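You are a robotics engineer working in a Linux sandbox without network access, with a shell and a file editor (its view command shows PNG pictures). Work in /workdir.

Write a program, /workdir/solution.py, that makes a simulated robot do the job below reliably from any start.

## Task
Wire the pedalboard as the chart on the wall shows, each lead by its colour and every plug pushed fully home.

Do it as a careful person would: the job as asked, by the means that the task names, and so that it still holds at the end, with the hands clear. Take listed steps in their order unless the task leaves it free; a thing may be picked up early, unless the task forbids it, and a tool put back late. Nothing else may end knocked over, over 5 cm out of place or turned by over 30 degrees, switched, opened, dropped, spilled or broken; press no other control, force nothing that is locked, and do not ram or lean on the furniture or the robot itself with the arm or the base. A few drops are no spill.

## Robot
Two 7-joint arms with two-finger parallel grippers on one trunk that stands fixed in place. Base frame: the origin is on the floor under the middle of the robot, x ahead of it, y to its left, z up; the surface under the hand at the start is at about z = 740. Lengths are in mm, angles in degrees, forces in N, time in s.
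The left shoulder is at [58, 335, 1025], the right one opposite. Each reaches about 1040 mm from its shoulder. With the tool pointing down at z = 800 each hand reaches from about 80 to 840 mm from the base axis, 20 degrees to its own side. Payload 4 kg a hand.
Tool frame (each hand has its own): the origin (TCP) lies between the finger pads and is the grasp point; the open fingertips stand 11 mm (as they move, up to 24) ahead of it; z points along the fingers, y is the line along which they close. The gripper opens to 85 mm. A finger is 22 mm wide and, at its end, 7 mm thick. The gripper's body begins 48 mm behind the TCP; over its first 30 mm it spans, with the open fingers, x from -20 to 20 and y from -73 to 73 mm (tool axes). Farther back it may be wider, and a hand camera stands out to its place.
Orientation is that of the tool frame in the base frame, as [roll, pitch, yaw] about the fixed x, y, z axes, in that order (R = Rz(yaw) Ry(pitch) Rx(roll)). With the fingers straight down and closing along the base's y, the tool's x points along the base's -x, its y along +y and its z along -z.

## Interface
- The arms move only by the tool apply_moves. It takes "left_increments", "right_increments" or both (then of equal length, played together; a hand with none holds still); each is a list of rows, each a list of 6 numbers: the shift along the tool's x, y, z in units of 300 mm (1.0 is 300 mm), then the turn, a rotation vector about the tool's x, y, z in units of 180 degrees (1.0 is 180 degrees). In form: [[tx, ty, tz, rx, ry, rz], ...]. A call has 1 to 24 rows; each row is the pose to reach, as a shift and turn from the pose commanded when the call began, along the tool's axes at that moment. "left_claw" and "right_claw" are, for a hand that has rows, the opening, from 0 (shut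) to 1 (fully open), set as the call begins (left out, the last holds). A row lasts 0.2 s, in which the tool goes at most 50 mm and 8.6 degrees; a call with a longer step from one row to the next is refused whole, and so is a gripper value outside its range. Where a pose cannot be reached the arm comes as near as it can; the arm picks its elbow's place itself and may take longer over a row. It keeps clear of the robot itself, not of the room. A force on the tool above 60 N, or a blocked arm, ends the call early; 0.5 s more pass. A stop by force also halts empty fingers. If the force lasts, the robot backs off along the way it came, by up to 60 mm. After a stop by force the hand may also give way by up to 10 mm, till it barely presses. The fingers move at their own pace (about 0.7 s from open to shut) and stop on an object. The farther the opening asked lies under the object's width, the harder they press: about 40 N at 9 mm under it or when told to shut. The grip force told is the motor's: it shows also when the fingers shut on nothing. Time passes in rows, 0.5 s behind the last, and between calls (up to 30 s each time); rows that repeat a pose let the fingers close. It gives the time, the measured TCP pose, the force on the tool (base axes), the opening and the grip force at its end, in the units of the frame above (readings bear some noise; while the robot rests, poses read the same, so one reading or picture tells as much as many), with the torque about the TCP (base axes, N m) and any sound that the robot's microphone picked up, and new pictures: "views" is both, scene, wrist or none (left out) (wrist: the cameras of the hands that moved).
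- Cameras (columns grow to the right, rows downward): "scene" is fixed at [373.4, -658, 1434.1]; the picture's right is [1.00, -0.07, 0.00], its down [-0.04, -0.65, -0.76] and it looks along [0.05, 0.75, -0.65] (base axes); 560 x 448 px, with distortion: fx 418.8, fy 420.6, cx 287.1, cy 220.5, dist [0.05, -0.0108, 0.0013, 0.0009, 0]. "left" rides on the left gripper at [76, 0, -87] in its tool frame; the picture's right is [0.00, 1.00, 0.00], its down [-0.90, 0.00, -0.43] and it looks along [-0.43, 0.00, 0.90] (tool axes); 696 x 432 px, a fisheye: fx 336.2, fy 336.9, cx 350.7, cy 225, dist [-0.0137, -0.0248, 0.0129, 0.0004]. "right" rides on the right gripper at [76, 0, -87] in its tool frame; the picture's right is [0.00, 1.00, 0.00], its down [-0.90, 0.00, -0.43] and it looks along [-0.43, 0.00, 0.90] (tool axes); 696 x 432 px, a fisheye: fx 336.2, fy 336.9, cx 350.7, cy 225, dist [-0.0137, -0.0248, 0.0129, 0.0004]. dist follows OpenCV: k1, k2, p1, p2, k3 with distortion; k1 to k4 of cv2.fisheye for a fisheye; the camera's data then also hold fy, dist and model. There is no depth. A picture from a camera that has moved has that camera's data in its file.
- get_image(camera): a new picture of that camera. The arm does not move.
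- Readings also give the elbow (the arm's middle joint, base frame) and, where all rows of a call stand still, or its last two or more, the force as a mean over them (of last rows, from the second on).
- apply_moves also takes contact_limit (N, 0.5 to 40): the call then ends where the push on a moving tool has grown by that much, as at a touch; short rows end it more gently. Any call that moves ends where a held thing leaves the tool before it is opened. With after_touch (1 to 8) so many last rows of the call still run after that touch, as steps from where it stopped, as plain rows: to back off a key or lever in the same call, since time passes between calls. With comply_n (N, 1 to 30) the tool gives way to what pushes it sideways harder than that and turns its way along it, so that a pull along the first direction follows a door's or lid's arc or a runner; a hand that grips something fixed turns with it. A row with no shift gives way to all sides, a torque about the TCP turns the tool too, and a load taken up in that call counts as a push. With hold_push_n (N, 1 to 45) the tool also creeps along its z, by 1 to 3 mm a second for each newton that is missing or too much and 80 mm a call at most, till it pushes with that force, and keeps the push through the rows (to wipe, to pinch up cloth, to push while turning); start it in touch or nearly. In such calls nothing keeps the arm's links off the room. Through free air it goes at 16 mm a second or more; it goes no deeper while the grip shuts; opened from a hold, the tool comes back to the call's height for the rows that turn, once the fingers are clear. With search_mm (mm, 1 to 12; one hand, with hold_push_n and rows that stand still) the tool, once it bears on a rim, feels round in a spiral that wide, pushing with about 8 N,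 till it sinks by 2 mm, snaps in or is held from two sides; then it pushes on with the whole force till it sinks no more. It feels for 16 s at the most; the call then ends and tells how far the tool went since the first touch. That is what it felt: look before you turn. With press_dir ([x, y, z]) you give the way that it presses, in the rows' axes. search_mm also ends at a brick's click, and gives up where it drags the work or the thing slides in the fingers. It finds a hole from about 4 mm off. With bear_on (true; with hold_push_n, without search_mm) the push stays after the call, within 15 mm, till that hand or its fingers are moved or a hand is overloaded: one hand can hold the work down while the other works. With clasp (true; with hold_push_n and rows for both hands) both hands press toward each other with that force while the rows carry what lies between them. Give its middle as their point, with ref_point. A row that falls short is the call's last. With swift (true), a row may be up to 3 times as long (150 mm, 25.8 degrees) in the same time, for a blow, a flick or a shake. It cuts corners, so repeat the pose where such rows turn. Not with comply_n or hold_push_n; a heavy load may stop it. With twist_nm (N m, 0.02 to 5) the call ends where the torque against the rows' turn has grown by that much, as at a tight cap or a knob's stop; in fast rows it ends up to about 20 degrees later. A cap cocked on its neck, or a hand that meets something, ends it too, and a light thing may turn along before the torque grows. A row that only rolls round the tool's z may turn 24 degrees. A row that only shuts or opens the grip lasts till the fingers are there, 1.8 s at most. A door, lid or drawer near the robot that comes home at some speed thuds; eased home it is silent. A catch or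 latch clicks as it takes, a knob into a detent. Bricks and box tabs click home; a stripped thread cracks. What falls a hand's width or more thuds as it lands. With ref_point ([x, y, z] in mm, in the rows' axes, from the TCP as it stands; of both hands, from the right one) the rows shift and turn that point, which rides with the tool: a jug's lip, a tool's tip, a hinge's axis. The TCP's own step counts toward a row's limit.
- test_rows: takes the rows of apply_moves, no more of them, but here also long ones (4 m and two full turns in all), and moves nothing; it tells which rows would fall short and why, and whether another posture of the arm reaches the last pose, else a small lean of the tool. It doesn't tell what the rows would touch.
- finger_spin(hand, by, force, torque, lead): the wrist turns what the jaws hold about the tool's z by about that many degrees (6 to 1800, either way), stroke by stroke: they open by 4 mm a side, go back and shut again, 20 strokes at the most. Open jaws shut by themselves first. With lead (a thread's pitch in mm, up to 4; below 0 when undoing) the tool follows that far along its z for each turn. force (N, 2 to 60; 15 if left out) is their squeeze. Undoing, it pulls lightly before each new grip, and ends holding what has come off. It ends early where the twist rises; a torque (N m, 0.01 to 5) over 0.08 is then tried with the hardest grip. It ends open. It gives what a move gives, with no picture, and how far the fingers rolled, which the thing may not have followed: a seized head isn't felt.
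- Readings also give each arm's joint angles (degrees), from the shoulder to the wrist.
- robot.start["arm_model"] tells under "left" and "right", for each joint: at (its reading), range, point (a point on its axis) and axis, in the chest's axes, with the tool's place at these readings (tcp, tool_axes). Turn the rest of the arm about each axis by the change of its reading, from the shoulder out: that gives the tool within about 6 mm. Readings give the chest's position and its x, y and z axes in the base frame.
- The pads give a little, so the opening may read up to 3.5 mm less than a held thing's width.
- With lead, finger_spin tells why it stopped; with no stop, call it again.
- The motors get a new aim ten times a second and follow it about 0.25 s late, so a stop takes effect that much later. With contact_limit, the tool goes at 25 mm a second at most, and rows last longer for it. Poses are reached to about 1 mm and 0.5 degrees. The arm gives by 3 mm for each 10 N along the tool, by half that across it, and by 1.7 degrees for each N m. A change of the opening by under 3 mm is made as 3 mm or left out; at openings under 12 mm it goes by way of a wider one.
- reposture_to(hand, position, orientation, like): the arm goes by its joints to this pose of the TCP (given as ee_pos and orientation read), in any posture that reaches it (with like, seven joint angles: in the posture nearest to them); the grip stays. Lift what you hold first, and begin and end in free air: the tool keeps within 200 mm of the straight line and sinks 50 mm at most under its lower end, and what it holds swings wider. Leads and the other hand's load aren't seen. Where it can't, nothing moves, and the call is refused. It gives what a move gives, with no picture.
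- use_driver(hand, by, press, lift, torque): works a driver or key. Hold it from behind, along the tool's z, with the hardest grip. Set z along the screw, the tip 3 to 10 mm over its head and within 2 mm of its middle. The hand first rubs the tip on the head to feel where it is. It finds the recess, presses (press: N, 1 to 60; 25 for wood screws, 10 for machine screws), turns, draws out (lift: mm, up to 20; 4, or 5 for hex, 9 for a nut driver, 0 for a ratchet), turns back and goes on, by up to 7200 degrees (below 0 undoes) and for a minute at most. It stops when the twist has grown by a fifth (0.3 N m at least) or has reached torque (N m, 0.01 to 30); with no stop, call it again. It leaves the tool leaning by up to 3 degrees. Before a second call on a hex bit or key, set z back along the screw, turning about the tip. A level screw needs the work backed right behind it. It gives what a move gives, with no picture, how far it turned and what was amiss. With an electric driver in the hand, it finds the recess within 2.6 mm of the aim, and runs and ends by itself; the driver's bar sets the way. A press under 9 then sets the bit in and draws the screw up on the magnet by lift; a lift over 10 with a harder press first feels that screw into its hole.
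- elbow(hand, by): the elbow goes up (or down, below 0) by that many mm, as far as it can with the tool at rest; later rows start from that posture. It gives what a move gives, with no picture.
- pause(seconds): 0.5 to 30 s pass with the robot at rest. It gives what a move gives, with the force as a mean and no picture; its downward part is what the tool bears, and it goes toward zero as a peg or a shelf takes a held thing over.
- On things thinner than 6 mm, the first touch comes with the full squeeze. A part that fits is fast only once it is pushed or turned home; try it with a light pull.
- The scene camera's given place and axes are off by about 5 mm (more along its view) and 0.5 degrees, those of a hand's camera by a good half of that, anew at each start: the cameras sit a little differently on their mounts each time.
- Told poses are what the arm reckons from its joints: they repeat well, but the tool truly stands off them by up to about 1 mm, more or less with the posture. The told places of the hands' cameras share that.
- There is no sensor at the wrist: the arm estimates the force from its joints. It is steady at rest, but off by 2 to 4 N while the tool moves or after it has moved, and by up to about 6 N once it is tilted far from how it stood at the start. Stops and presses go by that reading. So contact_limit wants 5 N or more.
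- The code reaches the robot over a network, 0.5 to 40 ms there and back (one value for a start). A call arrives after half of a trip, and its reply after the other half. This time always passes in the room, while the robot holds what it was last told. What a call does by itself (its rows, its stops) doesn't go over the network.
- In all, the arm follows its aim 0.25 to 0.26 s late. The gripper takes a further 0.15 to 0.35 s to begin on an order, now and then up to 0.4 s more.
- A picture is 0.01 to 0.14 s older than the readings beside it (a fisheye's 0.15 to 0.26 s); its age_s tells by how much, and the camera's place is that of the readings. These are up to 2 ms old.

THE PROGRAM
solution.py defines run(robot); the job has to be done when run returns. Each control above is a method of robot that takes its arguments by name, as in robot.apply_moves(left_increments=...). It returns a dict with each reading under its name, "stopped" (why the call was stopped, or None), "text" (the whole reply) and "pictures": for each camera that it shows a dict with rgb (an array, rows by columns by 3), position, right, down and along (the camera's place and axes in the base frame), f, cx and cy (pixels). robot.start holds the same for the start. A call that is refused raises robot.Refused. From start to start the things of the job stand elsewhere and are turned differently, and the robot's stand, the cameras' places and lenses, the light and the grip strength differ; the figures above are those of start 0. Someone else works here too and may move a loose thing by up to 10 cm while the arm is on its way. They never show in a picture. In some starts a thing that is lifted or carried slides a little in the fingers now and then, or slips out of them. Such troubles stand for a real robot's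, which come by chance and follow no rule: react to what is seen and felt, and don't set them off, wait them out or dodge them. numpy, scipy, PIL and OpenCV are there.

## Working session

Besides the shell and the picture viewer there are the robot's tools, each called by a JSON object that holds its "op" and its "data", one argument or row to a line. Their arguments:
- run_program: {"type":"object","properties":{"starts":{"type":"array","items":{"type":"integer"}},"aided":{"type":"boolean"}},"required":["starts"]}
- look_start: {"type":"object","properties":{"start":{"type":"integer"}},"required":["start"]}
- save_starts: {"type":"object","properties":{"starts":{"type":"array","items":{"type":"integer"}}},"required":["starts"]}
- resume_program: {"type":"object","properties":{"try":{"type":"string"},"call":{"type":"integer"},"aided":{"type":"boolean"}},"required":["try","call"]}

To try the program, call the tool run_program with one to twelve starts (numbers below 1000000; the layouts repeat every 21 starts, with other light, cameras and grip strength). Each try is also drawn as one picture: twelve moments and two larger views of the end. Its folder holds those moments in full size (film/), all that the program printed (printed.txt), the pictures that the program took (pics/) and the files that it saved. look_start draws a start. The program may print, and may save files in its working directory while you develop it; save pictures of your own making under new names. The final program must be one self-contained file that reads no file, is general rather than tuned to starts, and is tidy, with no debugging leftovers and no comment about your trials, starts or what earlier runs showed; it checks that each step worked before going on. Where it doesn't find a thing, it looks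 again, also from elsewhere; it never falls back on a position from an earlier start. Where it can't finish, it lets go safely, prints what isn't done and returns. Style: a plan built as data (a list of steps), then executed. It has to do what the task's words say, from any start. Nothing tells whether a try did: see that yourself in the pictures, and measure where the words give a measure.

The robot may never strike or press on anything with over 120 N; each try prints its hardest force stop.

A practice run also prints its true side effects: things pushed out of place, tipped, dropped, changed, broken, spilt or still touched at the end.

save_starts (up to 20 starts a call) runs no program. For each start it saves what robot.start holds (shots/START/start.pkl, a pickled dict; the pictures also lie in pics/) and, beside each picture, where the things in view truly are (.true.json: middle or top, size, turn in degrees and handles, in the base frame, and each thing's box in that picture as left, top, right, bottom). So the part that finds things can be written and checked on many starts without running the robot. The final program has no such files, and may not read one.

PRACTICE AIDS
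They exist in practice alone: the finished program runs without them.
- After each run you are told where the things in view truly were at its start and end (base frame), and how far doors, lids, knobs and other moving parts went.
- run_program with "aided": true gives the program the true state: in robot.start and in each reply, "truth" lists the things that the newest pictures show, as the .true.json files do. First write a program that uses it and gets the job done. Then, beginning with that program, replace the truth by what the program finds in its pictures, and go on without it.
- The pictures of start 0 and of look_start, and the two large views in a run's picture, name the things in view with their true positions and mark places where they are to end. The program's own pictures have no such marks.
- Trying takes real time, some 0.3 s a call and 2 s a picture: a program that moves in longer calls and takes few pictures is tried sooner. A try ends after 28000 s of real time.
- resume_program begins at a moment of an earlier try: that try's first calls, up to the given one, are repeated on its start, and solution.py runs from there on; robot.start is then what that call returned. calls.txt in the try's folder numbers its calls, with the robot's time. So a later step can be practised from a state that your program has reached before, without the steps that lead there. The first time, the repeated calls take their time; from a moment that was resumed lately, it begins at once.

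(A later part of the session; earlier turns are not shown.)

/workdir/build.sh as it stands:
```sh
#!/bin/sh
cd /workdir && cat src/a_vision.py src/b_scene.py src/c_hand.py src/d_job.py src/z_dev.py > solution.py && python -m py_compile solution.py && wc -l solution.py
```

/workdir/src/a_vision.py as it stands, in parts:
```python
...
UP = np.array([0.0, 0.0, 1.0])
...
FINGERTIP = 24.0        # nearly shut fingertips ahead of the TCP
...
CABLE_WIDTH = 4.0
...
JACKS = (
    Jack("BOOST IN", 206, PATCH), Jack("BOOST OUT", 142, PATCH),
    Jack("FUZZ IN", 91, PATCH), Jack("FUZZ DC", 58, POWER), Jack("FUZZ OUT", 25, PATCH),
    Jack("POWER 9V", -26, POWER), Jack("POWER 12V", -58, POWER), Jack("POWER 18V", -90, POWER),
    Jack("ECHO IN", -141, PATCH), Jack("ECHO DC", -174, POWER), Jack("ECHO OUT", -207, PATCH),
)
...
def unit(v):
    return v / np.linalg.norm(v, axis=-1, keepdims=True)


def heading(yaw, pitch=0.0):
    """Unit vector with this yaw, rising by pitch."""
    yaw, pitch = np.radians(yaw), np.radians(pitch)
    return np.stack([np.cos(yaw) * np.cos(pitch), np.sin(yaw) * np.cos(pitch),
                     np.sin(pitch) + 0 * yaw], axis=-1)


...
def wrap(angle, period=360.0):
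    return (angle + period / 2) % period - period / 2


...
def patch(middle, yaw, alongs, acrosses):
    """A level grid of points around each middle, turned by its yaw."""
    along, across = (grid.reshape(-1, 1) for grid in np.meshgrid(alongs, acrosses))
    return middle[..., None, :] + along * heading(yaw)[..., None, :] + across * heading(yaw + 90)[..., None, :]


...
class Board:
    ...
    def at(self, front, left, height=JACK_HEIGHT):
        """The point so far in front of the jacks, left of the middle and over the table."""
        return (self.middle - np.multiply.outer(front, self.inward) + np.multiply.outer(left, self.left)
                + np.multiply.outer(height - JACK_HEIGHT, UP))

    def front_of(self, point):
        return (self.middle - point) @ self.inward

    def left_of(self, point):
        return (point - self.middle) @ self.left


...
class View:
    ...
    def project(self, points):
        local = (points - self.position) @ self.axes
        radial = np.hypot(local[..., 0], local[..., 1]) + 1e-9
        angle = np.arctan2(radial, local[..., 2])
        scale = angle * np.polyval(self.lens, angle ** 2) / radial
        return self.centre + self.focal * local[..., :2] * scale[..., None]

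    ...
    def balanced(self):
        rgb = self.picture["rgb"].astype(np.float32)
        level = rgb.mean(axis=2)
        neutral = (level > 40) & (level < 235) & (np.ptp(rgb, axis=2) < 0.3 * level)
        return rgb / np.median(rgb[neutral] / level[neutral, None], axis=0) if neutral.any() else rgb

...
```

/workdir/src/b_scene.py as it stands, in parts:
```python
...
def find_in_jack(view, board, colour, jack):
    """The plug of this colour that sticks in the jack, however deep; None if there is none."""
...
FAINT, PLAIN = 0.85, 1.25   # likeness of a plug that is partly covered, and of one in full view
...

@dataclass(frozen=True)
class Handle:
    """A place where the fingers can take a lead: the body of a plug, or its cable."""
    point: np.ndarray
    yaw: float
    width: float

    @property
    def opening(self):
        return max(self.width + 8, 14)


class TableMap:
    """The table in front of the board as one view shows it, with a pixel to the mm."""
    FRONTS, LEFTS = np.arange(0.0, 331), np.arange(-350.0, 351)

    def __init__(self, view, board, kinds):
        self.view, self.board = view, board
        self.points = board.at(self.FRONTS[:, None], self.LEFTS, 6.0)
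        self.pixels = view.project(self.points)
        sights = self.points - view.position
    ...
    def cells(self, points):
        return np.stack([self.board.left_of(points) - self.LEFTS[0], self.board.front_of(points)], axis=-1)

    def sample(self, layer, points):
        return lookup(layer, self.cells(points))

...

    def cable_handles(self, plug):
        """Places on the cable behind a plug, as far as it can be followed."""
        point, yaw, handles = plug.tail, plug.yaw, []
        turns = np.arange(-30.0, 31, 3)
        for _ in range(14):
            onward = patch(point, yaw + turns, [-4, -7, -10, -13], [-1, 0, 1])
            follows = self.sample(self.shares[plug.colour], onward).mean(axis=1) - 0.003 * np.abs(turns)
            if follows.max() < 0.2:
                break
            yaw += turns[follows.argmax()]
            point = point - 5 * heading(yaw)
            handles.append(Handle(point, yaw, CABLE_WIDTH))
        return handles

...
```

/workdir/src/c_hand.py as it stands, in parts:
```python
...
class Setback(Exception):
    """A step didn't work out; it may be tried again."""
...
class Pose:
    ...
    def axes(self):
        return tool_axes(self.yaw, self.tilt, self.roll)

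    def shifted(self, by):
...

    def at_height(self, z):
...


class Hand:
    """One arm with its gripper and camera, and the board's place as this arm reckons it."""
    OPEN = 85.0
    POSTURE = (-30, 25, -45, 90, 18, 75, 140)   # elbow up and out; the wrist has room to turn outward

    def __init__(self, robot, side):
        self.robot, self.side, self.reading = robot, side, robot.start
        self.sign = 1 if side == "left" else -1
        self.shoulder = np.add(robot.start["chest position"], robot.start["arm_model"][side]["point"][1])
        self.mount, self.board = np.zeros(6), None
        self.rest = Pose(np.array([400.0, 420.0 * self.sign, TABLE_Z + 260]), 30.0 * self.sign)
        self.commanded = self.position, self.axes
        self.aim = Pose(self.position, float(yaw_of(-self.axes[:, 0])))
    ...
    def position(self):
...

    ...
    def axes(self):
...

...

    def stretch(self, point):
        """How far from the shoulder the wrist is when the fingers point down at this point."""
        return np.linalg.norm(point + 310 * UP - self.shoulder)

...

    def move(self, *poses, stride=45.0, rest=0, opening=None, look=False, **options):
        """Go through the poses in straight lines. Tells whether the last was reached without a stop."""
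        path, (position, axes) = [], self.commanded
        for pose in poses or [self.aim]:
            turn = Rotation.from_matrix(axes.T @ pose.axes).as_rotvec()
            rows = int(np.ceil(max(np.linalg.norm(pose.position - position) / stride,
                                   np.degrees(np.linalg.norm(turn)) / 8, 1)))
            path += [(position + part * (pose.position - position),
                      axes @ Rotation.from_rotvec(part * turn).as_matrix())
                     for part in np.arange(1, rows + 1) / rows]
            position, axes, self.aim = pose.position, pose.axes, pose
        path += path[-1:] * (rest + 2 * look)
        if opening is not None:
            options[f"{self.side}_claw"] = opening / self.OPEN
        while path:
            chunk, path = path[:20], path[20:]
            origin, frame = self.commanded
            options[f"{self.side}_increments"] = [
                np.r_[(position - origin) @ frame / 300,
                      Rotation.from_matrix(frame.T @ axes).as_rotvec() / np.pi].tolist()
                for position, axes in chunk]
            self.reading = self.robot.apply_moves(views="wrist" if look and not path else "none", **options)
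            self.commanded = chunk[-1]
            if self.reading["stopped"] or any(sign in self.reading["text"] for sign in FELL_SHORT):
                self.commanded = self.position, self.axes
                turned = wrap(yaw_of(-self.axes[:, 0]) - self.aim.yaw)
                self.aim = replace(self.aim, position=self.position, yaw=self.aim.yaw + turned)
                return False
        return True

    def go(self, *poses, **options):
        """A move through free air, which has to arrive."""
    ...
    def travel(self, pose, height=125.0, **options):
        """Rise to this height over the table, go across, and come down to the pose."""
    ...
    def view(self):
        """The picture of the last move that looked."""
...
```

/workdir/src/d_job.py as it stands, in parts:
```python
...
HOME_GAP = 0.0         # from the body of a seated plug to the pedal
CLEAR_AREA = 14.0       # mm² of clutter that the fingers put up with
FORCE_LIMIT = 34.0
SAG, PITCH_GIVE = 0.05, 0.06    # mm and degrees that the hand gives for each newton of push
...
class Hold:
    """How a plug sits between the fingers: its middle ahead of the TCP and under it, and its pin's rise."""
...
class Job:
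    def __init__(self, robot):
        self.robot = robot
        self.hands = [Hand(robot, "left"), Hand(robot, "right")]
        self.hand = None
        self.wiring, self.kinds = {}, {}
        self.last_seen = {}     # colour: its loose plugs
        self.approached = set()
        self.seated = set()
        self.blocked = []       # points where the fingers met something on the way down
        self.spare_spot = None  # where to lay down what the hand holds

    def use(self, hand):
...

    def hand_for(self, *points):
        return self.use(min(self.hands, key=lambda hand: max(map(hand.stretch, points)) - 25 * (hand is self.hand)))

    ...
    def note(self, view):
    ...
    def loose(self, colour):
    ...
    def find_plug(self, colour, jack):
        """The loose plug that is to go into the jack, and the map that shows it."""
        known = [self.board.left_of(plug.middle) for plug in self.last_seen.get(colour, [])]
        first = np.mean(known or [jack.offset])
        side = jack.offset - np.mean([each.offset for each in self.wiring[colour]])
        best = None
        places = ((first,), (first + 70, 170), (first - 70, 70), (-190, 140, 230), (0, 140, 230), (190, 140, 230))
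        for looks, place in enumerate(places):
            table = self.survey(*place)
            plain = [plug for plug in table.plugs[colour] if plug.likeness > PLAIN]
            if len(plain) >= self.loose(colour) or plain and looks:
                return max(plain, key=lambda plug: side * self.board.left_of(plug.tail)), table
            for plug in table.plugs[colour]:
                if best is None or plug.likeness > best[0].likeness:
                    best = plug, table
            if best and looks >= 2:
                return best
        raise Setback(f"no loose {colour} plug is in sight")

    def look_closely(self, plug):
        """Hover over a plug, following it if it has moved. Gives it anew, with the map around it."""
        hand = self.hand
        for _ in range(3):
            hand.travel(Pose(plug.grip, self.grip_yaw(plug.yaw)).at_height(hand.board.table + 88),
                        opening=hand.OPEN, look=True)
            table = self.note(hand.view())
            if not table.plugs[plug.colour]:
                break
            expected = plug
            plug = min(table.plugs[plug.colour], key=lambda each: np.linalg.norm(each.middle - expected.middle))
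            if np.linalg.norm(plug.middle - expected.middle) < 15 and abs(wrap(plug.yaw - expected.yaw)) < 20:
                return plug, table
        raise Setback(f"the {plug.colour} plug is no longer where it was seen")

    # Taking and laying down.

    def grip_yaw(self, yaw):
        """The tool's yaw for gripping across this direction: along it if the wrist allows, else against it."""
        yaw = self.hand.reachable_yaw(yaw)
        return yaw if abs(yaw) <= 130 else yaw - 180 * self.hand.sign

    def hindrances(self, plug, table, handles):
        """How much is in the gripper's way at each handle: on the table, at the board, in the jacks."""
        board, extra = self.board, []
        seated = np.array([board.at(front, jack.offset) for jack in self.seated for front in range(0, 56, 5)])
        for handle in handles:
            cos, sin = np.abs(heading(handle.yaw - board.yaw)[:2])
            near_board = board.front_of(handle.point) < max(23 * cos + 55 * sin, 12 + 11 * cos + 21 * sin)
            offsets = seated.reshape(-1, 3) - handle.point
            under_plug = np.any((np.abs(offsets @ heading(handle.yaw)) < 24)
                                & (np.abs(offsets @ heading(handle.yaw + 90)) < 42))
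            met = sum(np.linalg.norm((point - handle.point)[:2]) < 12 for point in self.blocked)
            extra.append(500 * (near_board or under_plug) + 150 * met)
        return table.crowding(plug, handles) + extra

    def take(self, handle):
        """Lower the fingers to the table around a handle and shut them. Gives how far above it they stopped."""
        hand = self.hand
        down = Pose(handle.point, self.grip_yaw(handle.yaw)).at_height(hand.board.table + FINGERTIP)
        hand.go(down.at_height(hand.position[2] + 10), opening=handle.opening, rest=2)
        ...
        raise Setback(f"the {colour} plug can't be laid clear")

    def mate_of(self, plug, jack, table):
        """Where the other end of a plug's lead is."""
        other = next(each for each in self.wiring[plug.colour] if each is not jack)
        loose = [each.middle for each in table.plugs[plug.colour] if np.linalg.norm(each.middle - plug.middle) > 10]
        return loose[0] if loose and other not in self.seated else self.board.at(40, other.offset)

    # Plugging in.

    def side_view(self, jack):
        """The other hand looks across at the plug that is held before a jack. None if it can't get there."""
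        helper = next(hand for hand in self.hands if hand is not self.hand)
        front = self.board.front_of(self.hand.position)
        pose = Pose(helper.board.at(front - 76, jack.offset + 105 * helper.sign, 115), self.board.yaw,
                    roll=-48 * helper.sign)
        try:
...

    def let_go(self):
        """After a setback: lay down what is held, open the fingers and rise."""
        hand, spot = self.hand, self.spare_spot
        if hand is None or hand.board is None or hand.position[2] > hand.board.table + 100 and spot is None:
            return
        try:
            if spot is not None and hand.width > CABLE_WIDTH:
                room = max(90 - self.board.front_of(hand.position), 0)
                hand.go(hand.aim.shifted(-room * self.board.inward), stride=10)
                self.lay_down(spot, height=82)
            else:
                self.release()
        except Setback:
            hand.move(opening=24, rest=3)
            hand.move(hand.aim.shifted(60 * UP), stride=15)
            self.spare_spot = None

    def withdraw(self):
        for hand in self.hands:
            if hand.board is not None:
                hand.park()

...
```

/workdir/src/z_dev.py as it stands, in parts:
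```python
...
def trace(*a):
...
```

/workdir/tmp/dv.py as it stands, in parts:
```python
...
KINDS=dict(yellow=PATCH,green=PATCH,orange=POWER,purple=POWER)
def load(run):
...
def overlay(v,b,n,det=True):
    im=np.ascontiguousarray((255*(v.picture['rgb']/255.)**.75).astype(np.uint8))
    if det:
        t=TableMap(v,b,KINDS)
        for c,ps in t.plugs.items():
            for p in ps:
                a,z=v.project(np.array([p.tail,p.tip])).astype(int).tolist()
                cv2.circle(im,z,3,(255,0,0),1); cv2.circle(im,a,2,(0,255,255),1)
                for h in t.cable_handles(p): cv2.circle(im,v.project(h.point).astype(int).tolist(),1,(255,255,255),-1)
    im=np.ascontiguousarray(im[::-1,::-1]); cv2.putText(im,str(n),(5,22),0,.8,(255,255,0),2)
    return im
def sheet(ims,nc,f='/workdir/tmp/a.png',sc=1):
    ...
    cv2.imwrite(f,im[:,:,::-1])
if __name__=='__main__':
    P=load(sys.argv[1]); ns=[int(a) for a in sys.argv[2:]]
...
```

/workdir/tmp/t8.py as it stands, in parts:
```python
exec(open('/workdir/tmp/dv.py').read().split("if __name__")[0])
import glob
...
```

{"op": "run_program", "data": {
  "starts": [0],
  "aided": true
}}

```text
start 0: the program ran to its end; ended at 58 s after 46 calls; force stops 0; side effects: none; picture: runs/014_start0/film.png
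truly, at the start (base frame, mm): yellow patch lead middle [359.0, 150.0, 744.0]; yellow patch plug middle [455.0, 211.0, 747.0], turned -69.0 degrees; yellow patch plug middle [473.0, 162.0, 747.0], turned -71.0 degrees; green patch lead middle [310.0, -102.0, 743.0]; green patch plug middle [390.0, -22.0, 747.0], turned -58.0 degrees; green patch plug middle [418.0, -66.0, 747.0], turned -58.0 degrees; orange power lead middle [336.0, 104.0, 744.0]; orange power plug middle [438.0, 92.0, 746.0], turned -110.0 degrees; orange power plug middle [423.0, 45.0, 746.0], turned -113.0 degrees; purple power lead middle [342.0, -245.0, 743.0]; purple power plug middle [424.0, -179.0, 746.0], turned -66.0 degrees; purple power plug middle [445.0, -227.0, 746.0], turned -66.0 degrees; knurled bushing nut middle [271.0, -315.0, 755.0], turned -90.0 degrees; knurled bushing nut middle [271.0, -355.0, 755.0], turned -90.0 degrees; bushing holder middle [271.0, -375.0, 747.0], turned -90.0 degrees; door lever middle [772.0, 661.0, 1021.0], turned to -0.0 degrees (shut 0.0, open 40.0)
truly, at the end (base frame, mm): yellow patch lead middle [359.0, 150.0, 744.0]; yellow patch plug middle [455.0, 211.0, 747.0], turned -69.0 degrees; yellow patch plug middle [473.0, 162.0, 747.0], turned -71.0 degrees; green patch lead middle [310.0, -102.0, 743.0]; green patch plug middle [390.0, -22.0, 747.0], turned -58.0 degrees; green patch plug middle [418.0, -66.0, 747.0], turned -58.0 degrees; orange power lead middle [336.0, 104.0, 744.0]; orange power plug middle [438.0, 92.0, 746.0], turned -110.0 degrees; orange power plug middle [423.0, 45.0, 746.0], turned -113.0 degrees; purple power lead middle [342.0, -245.0, 743.0]; purple power plug middle [424.0, -179.0, 746.0], turned -66.0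 degrees; purple power plug middle [445.0, -227.0, 746.0], turned -66.0 degrees; knurled bushing nut middle [271.0, -435.0, 755.0], turned -90.0 degrees; knurled bushing nut middle [271.0, -395.0, 755.0], turned -90.0 degrees; ukulele neck middle [369.0, -535.0, 752.0], turned -90.0 degrees; knurled bushing nut middle [271.0, -355.0, 755.0], turned -90.0 degrees
truly, parts that move: door lever turns from 0 (shut) to 40 (open) degrees: -0 at the start, -0 to -0 on the way, -0 at the end
```

```bash
cd /workdir && cut -c1-900 runs/014_start0/log.txt
```

```text
{'stopped': None, 'text': 'left hand would fall short: row 11, 12, 13, 14, 15, 16 (row 11: joint 6, 7 at its end (1 is at the shoulder); short by 1.0 mm and 7.0 degrees; another posture of the arm reaches the last pose)', 'left hand would fall short': 'row 11, 12, 13, 14, 15, 16 (row 11: joint 6, 7 at its end (1 is at the shoulder); short by 1.0 mm and 7.0 degrees; another posture of the arm reaches the last pose)', 'truth': [{'name': 'yellow patch lead', 'centre': [359.0, 150.0, 744.0], 'corners': [[294.0, 150.0, 747.0], [302.0, 117.0, 744.0], [442.0, 151.0, 747.0], [424.0, 199.0, 747.0]], 'top_z': 747.0}, {'name': 'yellow patch plug', 'centre': [455.0, 211.0, 747.0], 'size': [14.0, 14.0, 70.0], 'yaw': -69.0, 'tilt': 90, 'foot_top_z': [739.0, 755.0]}, {'name': 'yellow patch plug', 'centre': [473.0, 162.0, 747.0], 'size': [14.0, 14.0, 70.0], 'yaw': -71.0, 'tilt': 90, 'foot_top_z': [739.0
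: [[1.0, 0.0, 0.0], [0.0, 1.0, 0.0], [0.0, 0.0, 1.0]]
400 330 [-28.6, 27.2, -37.7, 121.5, 26.1, 39.2, 153.4] [(-20, 165.4, [227, 458, 1389]), (-35, 171.3, [234, 495, 1371]), (-50, 175.3, [251, 547, 1331]), (-65, 175.4, [295, 621, 1218]), (-80, 175.4, [375, 609, 1013]), (-95, 175.4, [379, 604, 1010])]
 back [-47.5, 72.5, -100.0, 121.0, 70.0, 89.4, 104.9]
left hand would fall short: row 13, 14, 15, 16 (row 13: joint 6, 7 at its end (1 is at the shoulder); short by 1.0 mm and 4.0 degrees; another posture of the arm reaches the last pose)

400 150 [-18.0, 68.3, -92.8, 113.0, 69.0, 84.1, 85.5] [(-20, 104.7, [432, 464, 1168]), (-35, 118.9, [436, 464, 1158]), (-50, 133.0, [442, 463, 1143]), (-65, 147.0, [446, 461, 1131]), (-80, 161.9, [448, 460, 1122]), (-95, 175.6, [453, 457, 1105]), (-110, 175.3, [472, 415, 1009])]
 back [-17.5, 72.4, -96.9, 112.9, 71.3, 89.4, 83.7]
left hand would fall short: row 13, 14, 15, 16 (row 13: joint 7 at its end (1 is at the shoulder); short by 1.0 mm and 8.0 degrees; another posture of the arm reaches the last pose)

400 -100 [18.9, 73.8, -87.9, 79.2, 73.8, 91.1, 82.3] [(-20, 101.9, [447, 211, 1140]), (-35, 116.5, [448, 211, 1137]), (-50, 131.5, [450, 211, 1128]), (-65, 146.2, [451, 209, 1122]), (-80, 160.9, [452, 209, 1121]), (-95, 175.4, [454, 207, 1109]), (-110, 175.3, [455, 185, 1039])]
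 back [18.9, 76.8, -92.7, 79.5, 77.8, 95.0, 80.6]
left hand would fall short: row 9, 10, 11, 12, 13, 14, 15, 16 (row 9: joint 6, 7 at its end (1 is at the shoulder); short by 0.0 mm and 4.0 degrees; another posture of the arm reaches the last pose)

520 250 [-29.6, 77.6, -97.7, 97.2, 76.8, 95.7, 110.9] [(-20, 130.8, [412, 543, 1112]), (-35, 145.4, [415, 543, 1102]), (-50, 159.9, [417, 542, 1095]), (-65, 174.8, [419, 540, 1090]), (-80, 175.3, [437, 518, 1014])]
 back [-29.6, 75.9, -95.6, 97.2, 75.6, 93.8, 111.4]
left hand would fall short: row 11, 12, 13, 14, 15, 16 (row 11: joint 7 at its end (1 is at the shoulder); short by 1.0 mm and 11.0 degrees; another posture of the arm reaches the last pose)

520 0 [4.9, 75.6, -89.5, 74.7, 76.2, 93.5, 100.3] [(-20, 119.6, [468, 309, 1128]), (-35, 134.7, [468, 308, 1126]), (-50, 149.4, [470, 308, 1119]), (-65, 164.6, [471, 307, 1115]), (-80, 175.5, [477, 299, 1070])]
 back [4.7, 77.7, -93.0, 74.8, 79.0, 96.0, 99.4]
```

```bash
cd /workdir && cp -r src src_v1 && python - <<'E'
p='src/b_scene.py'; s=open(p).read()
a=s.index("@dataclass(frozen=True)\nclass Handle"); b=s.index("class TableMap")
s=s[:a]+'''@dataclass(frozen=True)
class Grasp:
    """The fingers come down at a landing, slide along the table to a point of a lead, and shut there."""
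    landing: np.ndarray
    opening: float
    point: np.ndarray
    yaw: float
    on_cable: bool
    cost: float


'''+s[b:]
a=s.index("    def cable_handles(")
s=s[:a]+'''    def cable_behind(self, plug):
        """Points on the cable behind a plug, each with its direction, as far as it can be followed."""
        course, turns = [(plug.tail, plug.yaw)], np.arange(-30.0, 31, 3)
        for _ in range(22):
            point, yaw = course[-1]
            onward = patch(point, yaw + turns, [-4, -7, -10, -13], [-1, 0, 1])
            follows = self.sample(self.shares[plug.colour], onward).mean(axis=1) - 0.003 * np.abs(turns)
            if follows.max() < 0.2:
                break
            yaw += turns[follows.argmax()]
            course.append((point - 5 * heading(yaw), yaw))
        return course

    def drawn(self, plugs, cable=()):
        """A layer with the shapes of these plugs and of a cable through these points."""
        layer = np.zeros(self.usable.shape, np.uint8)
        for plug in plugs:
            for alongs, radius in (([-0.5, 0.5], plug.kind.radius), ([-0.5 - plug.kind.boot / plug.kind.body,
                                                                      0.5 + plug.kind.pin / plug.kind.body], 3.2)):
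                corners = patch(plug.middle, plug.yaw, np.multiply(alongs, plug.kind.body), [-radius, radius])
                cv2.fillConvexPoly(layer, np.rint(self.cells(corners[[0, 1, 3, 2]])).astype(np.int32), 1)
        if len(cable):
            cv2.polylines(layer, [np.rint(self.cells(np.array(cable))).astype(np.int32)], False, 1, 3)
        return layer


class Surroundings:
    """What lies around a loose plug, and the ways to take its lead."""

    def __init__(self, table, plug, fixed_colours):
        self.table, self.plug, self.course = table, plug, table.cable_behind(plug)
        lead = table.drawn([plug], [point for point, _ in self.course])
        plugs = table.drawn(other for other in sum(table.plugs.values(), [])
                            if other.likeness > PLAIN and np.linalg.norm(other.middle - plug.middle) > 8)
        alike = (table.shares[plug.colour] > 0.5) & (cv2.dilate(lead, np.ones((7, 7))) == 0)
        others = sum(share for colour, share in table.shares.items() if colour != plug.colour) > 0.4
        fixed = sum(table.shares[colour] for colour in fixed_colours if colour != plug.colour) > 0.4
        self.lead = lead.astype(np.float32)
        self.clutter = (alike | others | plugs).astype(np.float32)
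        self.unwanted = self.clutter * (1 + 2 * (plugs | fixed))

    def across(self, layer, point, yaw, alongs, acrosses):
        """For each distance to the left of a point, how much of the layer lies along there."""
        return self.table.sample(layer, patch(point, yaw, alongs, acrosses)).reshape(len(acrosses), -1).sum(axis=1)

    def straddle(self, point, yaw, on_cable):
        """The best stand of the fingers at either side of the lead: its middle, opening and cost."""
        reaches, cost = [], 0.0
        for side in (1, -1):
            lead, clutter, unwanted = (self.across(layer, point, yaw, np.arange(-12, 13), side * np.arange(40))
                                       for layer in (self.lead, self.clutter, self.unwanted))
            nearest = min(np.count_nonzero(lead > 0.5) + 2, 20)
            inner = np.arange(nearest, 28)
            under_finger = np.cumsum(clutter)[inner + 8] - np.cumsum(clutter)[inner - 2]
            between = np.cumsum(unwanted)[inner - 2]
            costs = 3 * under_finger + (3 if on_cable else 1) * between + np.abs(inner - nearest - 1)
            reaches.append(inner[costs.argmin()])
            cost += costs.min()
        return point + (reaches[0] - reaches[1]) / 2 * heading(yaw + 90), float(sum(reaches)), cost

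    def grasps(self, yaw):
        """The ways to take the plug with the tool at this yaw, and the ways to take its cable."""
        plug = self.plug
        for ahead in np.arange(-52.0, 53, 4):
            landing, opening, cost = self.straddle(plug.grip + ahead * plug.axis, yaw, False)
            swept = np.arange(min(ahead, 0) - 12, max(ahead, 0) + 13)
            cost += 0.4 * abs(ahead) + 0.2 * self.across(self.clutter, plug.grip, plug.yaw, swept, range(-18, 19)).sum()
            yield Grasp(landing, opening, plug.grip, yaw, False, cost)
        for index, (point, cable_yaw) in enumerate(self.course[1:]):
            landing, opening, cost = self.straddle(point, cable_yaw, True)
            yield Grasp(landing, opening, landing, cable_yaw, True, cost + 2 * index)

    def is_covered(self):
        """Whether something lies across the plug's front or its pin."""
        plug = self.plug
        alongs = np.arange(plug.kind.grip + plug.kind.pin)
        return self.across(self.clutter, plug.grip, plug.yaw, alongs, range(-4, 5)).sum() > 8
'''
open(p,'w').write(s)

p='src/c_hand.py'; s=open(p).read()
a=s.index("    def stretch("); b=s.index("    def move(")
s=s[:a]+'''    def stretch(self, pose):
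        """How far from the shoulder the wrist is in this pose."""
        return np.linalg.norm(pose.position - 310 * pose.axes[:, 2] - self.shoulder)

    def yaw_along(self, yaw):
        """The tool's yaw nearest to this direction, counted so that the wrist turns outward to it."""
        return self.sign * np.clip(wrap(self.sign * yaw - 65) + 65, -60, 190)

    def yaw_across(self, yaw):
        """An easy yaw of the tool that grips across this direction, along it or against it."""
        return self.sign * (wrap(self.sign * yaw - 40, 180) + 40)

'''+s[b:]
s=s.replace("    OPEN = 85.0\n","    OPEN = 85.0\n    REACH = 705.0\n")
open(p,'w').write(s)

p='src/d_job.py'; s=open(p).read()
s=s.replace("CLEAR_AREA = 14.0       # mm² of clutter that the fingers put up with\n","SKEW = 28.0             # closing fingers turn a plug straight from this far\n")
a=s.index("    def hand_for("); b=s.index("    @property\n    def board")
s=s[:a]+'''    def hand_for(self, *points, yaw=0.0):
        """Take the hand that gets to the points most easily, and to a plug that lies at this yaw."""
        def effort(hand):
            stretch = max(hand.stretch(Pose(point)) for point in points)
            skew = abs(wrap(hand.yaw_along(yaw) - yaw))
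            return stretch + 2000 * (stretch > hand.REACH) + 10 * skew - 25 * (hand is self.hand)

        return self.use(min(self.hands, key=effort))

'''+s[b:]
s=s.replace('''        """The loose plug that is to go into the jack, and the map that shows it."""''','''        """The loose plug that is to go into the jack."""''')
s=s.replace("self.board.left_of(plug.tail)), table","self.board.left_of(plug.tail))")
s=s.replace('''            for plug in table.plugs[colour]:
                if best is None or plug.likeness > best[0].likeness:
                    best = plug, table
            if best and looks >= 2:
                return best
''','''            faint += table.plugs[colour]
            if faint and looks >= 2:
                return max(faint, key=lambda plug: plug.likeness)
''').replace("        best = None\n        places","        faint = []\n        places")
a=s.index("    def look_closely("); b=s.index("    # Plugging in.")
s=s[:a]+'''    def look_closely(self, plug):
        """Hold the camera over a plug, following it if it has moved. Gives what lies around it."""
        hand = self.hand
        for _ in range(3):
            yaw = hand.yaw_across(plug.yaw) if self.lies_backward(plug) else hand.yaw_along(plug.yaw)
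            pose = Pose(plug.grip + 36 * heading(yaw), yaw, -12).at_height(hand.board.table + 104)
            pose = pose.shifted(1.5 * max(hand.stretch(pose) - hand.REACH, 0) * unit(hand.shoulder - pose.position))
            hand.travel(pose, opening=hand.OPEN, look=True)
            table = self.note(hand.view())
            if not table.plugs[plug.colour]:
                break
            expected = plug
            plug = min(table.plugs[plug.colour], key=lambda each: np.linalg.norm(each.middle - expected.middle))
            if np.linalg.norm(plug.middle - expected.middle) < 15 and abs(wrap(plug.yaw - expected.yaw)) < 20:
                return Surroundings(table, plug, [colour for colour in self.wiring if self.loose(colour) < 2])
        raise Setback(f"the {plug.colour} plug is no longer where it was seen")

    # Taking and laying down.

    def lies_backward(self, plug):
        """Whether the wrist can't turn far enough to take the plug the right way round."""
        return abs(wrap(self.hand.yaw_along(plug.yaw) - plug.yaw)) > SKEW

    def hindrance(self, grasp):
        """A cost for what is in the gripper's way but for the table's clutter: pedals, seated plugs, past bumps."""
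        board = self.board
        way = np.linspace(grasp.landing, grasp.point, 6)
        cos, sin = np.abs(heading(grasp.yaw - board.yaw)[:2])
        near_board = board.front_of(way).min() < max(23 * cos + 55 * sin, 12 + 11 * cos + 21 * sin)
        seated = [board.at(front, jack.offset) for jack in self.seated for front in range(0, 56, 5)]
        offsets = np.reshape(seated, (-1, 1, 3)) - way
        under_plug = np.any((np.abs(offsets @ heading(grasp.yaw)) < 24)
                            & (np.abs(offsets @ heading(grasp.yaw + 90)) < 42))
        bumps = sum(np.linalg.norm((point - grasp.landing)[:2]) < 10 for point in self.blocked)
        return 2000 * (near_board or under_plug) + 120 * bumps

    def take(self, grasp, yaw, opening):
        """Bring the fingers down, slide them to the grasp's point with this opening, and shut them.

        Gives how far over the table they are.
        """
        hand = self.hand
        down, there = (Pose(point, yaw).at_height(hand.board.table + FINGERTIP)
                       for point in (grasp.landing, grasp.point))
        hand.go(down.at_height(hand.position[2]), down.shifted(62 * UP), opening=grasp.opening, rest=2)
        hand.move(down.shifted(-1.2 * UP), stride=5, rest=1, contact_limit=9)
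        short = hand.position[2] - down.position[2]
        self.blocked.append(grasp.landing)
        if short > 8:
            raise Setback("the fingers met something on the way down")
        raised = (short + (1 if short > 2.2 else 0.3)) * UP
        if np.linalg.norm(there.position - down.position) > 1.5:
            hand.move(down.shifted(raised), opening=max(opening, grasp.opening), rest=3)
            hand.move(there.shifted(raised), stride=4, contact_limit=12)
        hand.move(there.shifted(raised), opening=0, rest=4)
        if hand.width < 0.6:
            raise Setback("the fingers shut on nothing")
        return raised[2]

    def lay_down(self, pose):
        """Lower what is held to the table at a pose, release it and rise."""
        hand = self.hand
        down = pose.at_height(hand.board.table + FINGERTIP)
        hand.go(down.at_height(hand.aim.position[2]), stride=15)
        hand.move(down.shifted(0.5 * UP), stride=5, contact_limit=9)
        self.release()

    def release(self):
        hand = self.hand
        self.held_for = None
        hand.move(opening=min(max(hand.width + 8, 14), hand.OPEN), rest=3)
        hand.go(hand.aim.at_height(max(hand.position[2], hand.board.table + 100)), stride=20)

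    def draw_back(self, yaw, distance, room):
        """Just clear of the table, draw what is held back from this direction, and so far out from the board."""
        hand, board = self.hand, self.board
        lifted = hand.aim.shifted(7 * UP)
        goal = lifted.position - distance * heading(yaw)
        front = np.clip(board.front_of(goal), room, max(250, board.front_of(lifted.position)))
        goal = board.at(front, np.clip(board.left_of(goal), -270, 250), lifted.position[2] - board.table)
        hand.go(lifted, replace(lifted, position=goal), stride=12)

    def pick_up(self, colour, jack):
        """Take the plug for a jack by its body; if that can't be done well, first draw it clear or turn it."""
        for drags in range(4):
            plug = self.find_plug(colour, jack)
            hand = self.hand_for(plug.middle, self.board.at(15, jack.offset), yaw=plug.yaw)
            around = self.look_closely(plug)
            plug, kind = around.plug, jack.takes
            backward = self.lies_backward(plug)
            yaw = hand.yaw_across(plug.yaw) if backward else hand.yaw_along(plug.yaw)
            grasp = min(around.grasps(yaw),
                        key=lambda each: each.cost + self.hindrance(each) + each.on_cable * (110 + 60 * drags))
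            trace("grasp", "cable" if grasp.on_cable else "body", "cost", grasp.cost, self.hindrance(grasp), "landing",
                  np.array([(grasp.landing - plug.grip) @ heading(plug.yaw + turn) for turn in (0, 90)]), grasp.opening,
                  "plug", plug.middle[:2], plug.yaw, hand.side, backward)
            if grasp.on_cable:
                self.take(grasp, hand.yaw_across(grasp.yaw), grasp.opening)
                trace("took", hand.width)
                self.draw_back(grasp.yaw, 50 + 10 * drags, room=120)
                self.lay_down(hand.aim)
                continue
            raised = self.take(grasp, yaw, 2 * kind.radius + 10 + 0.4 * abs(wrap(yaw - plug.yaw, 180)))
            trace("took", raised, hand.width)
            if abs(hand.width - 2 * kind.radius + 0.3) > 1 or raised > kind.radius - 2:
                raise Setback("the fingers have not got the plug alone")
            self.draw_back(plug.yaw, (kind.pin + 15) * around.is_covered(), room=kind.grip + kind.pin + 30)
            if not backward:
                self.held_for = jack
                return Hold(plug, kind.grip - kind.body / 2, FINGERTIP - kind.radius + raised - 0.3)
            hand.go(hand.aim.shifted(45 * UP))
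            self.lay_down(Pose(self.board.at(115, self.board.left_of(plug.middle)), 180.0 * hand.sign))
        raise Setback(f"the {colour} plug can't be drawn clear")

'''+s[b:]
s=s.replace("        self.spare_spot = None  # where to lay down what the hand holds\n","        self.held_for = None    # the jack whose plug is in the hand\n")
s=s.replace("self.blocked = []       # points where the fingers met something on the way down","self.blocked = []       # where the fingers have already come down for the present plug")
a=s.index("    def let_go("); b=s.index("    def withdraw(")
s=s[:a]+'''    def let_go(self):
        """After a setback: lay down what is held, open the fingers and rise."""
        hand, jack = self.hand, self.held_for
        if hand is None or hand.board is None or hand.position[2] > hand.board.table + 100 and jack is None:
            return
        try:
            if jack is not None and hand.width > CABLE_WIDTH:
                room = max(115 - self.board.front_of(hand.position), 0)
                hand.go(hand.aim.shifted(-room * self.board.inward), stride=10)
                self.lay_down(replace(hand.aim, tilt=0.0))
            else:
                self.release()
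        except Setback:
            self.held_for = None
            hand.move(opening=24, rest=3)
            hand.move(hand.aim.shifted(60 * UP), stride=15)

'''+s[b:]
open(p,'w').write(s)

p='tmp/dv.py'; s=open(p).read()
s=s.replace("for h in t.cable_handles(p): cv2.circle(im,v.project(h.point)","for h,_ in t.cable_behind(p): cv2.circle(im,v.project(h)")
open(p,'w').write(s)
E
./build.sh
cat > tmp/gp.py <<'E'
# show planned grasps on logged pictures:  RUN n:colour ...
exec(open('/workdir/tmp/dv.py').read().split("if __name__")[0])
ims=[]
for arg in sys.argv[1:]:
    if ':' not in arg: P=load(arg); continue
    n,c=arg.split(':'); n=max(k for k in P if k<=int(n)); c=next(k for k in KINDS if k.startswith(c))
    v,b,rep,side=P[n]; t=TableMap(v,b,KINDS); tcp=np.array(rep[side+'_ee_pos'])
    p=min(t.plugs[c],key=lambda p:np.linalg.norm((p.middle-(tcp+v.position*.5)/1.5)[:2]))
    fixed=[k for k in KINDS if any(find_in_jack(v,b,k,j) for j in JACKS if j.takes is KINDS[k])]
    t0=time.time(); S=Surroundings(t,p,fixed); G=list(S.grasps(p.yaw)); t0=time.time()-t0
    pts=patch(p.grip,p.yaw,np.arange(-110,70,.4),np.arange(-50,50,.4)).reshape(250,450,3).transpose(1,0,2)[::-1,::-1]
    rgb=np.stack([v.sample(v.balanced[...,k],pts) for k in range(3)],-1)
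    cl=t.sample(S.clutter,pts); edge=cv2.morphologyEx((cl>.5).astype(np.uint8),cv2.MORPH_GRADIENT,np.ones((2,2)))>0
    im=np.ascontiguousarray(rgb.clip(0,255).astype(np.uint8)); im[edge]=(255,0,255)
    for cab,col in ((False,(255,0,0)),(True,(0,0,255))):
        L=[g for g in G if g.on_cable==cab]
        if not L: continue
        g=min(L,key=lambda g:g.cost)
        for sd in 1,-1:
            q=patch(g.landing,g.yaw,[-11,11],[sd*g.opening/2,sd*(g.opening/2+7)])[[0,1,3,2]]-p.grip
            uv=np.stack([(50-q@heading(p.yaw+90))/.4,(70-q@heading(p.yaw))/.4],-1).astype(np.int32)
            cv2.polylines(im,[uv],True,col,1)
        cv2.putText(im,f'{g.cost:.0f}',(5,45+25*cab),0,.7,col,2)
    cv2.putText(im,f'{n} {"cov" if S.is_covered() else ""}',(5,20),0,.7,(255,255,0),2); ims.append(im)
print(t0); sheet(ims,min(len(ims),7))
E
python tmp/gp.py 013_start12 183:y 194:y 013_start9 131:o 161:o 171:o 211:o 221:o 013_start6 27:p 75:g 85:g 161:o 190:y 210:y 270:p
```

```text
1319 solution.py
0.039031982421875
```

```bash
cd /workdir && ls && ls runs | tail -20 && wc -l src/*.py && ls -la tmp/a.png
```

```text
__pycache__
build.sh
pics
runs
shots
solution.py
src
src_v1
start0
tmp
007_start0
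008_start0
009_start0
011_start0
012_start0
012_start3
012_start5
013_start1
013_start10
013_start11
013_start12
013_start13
013_start2
013_start3
013_start4
013_start6
013_start7
013_start8
013_start9
014_start0
  303 src/a_vision.py
  308 src/b_scene.py
  160 src/c_hand.py
  508 src/d_job.py
   40 src/z_dev.py
 1319 total
-rw-r--r-- 1 agent agent 2039374 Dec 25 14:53 tmp/a.png
```

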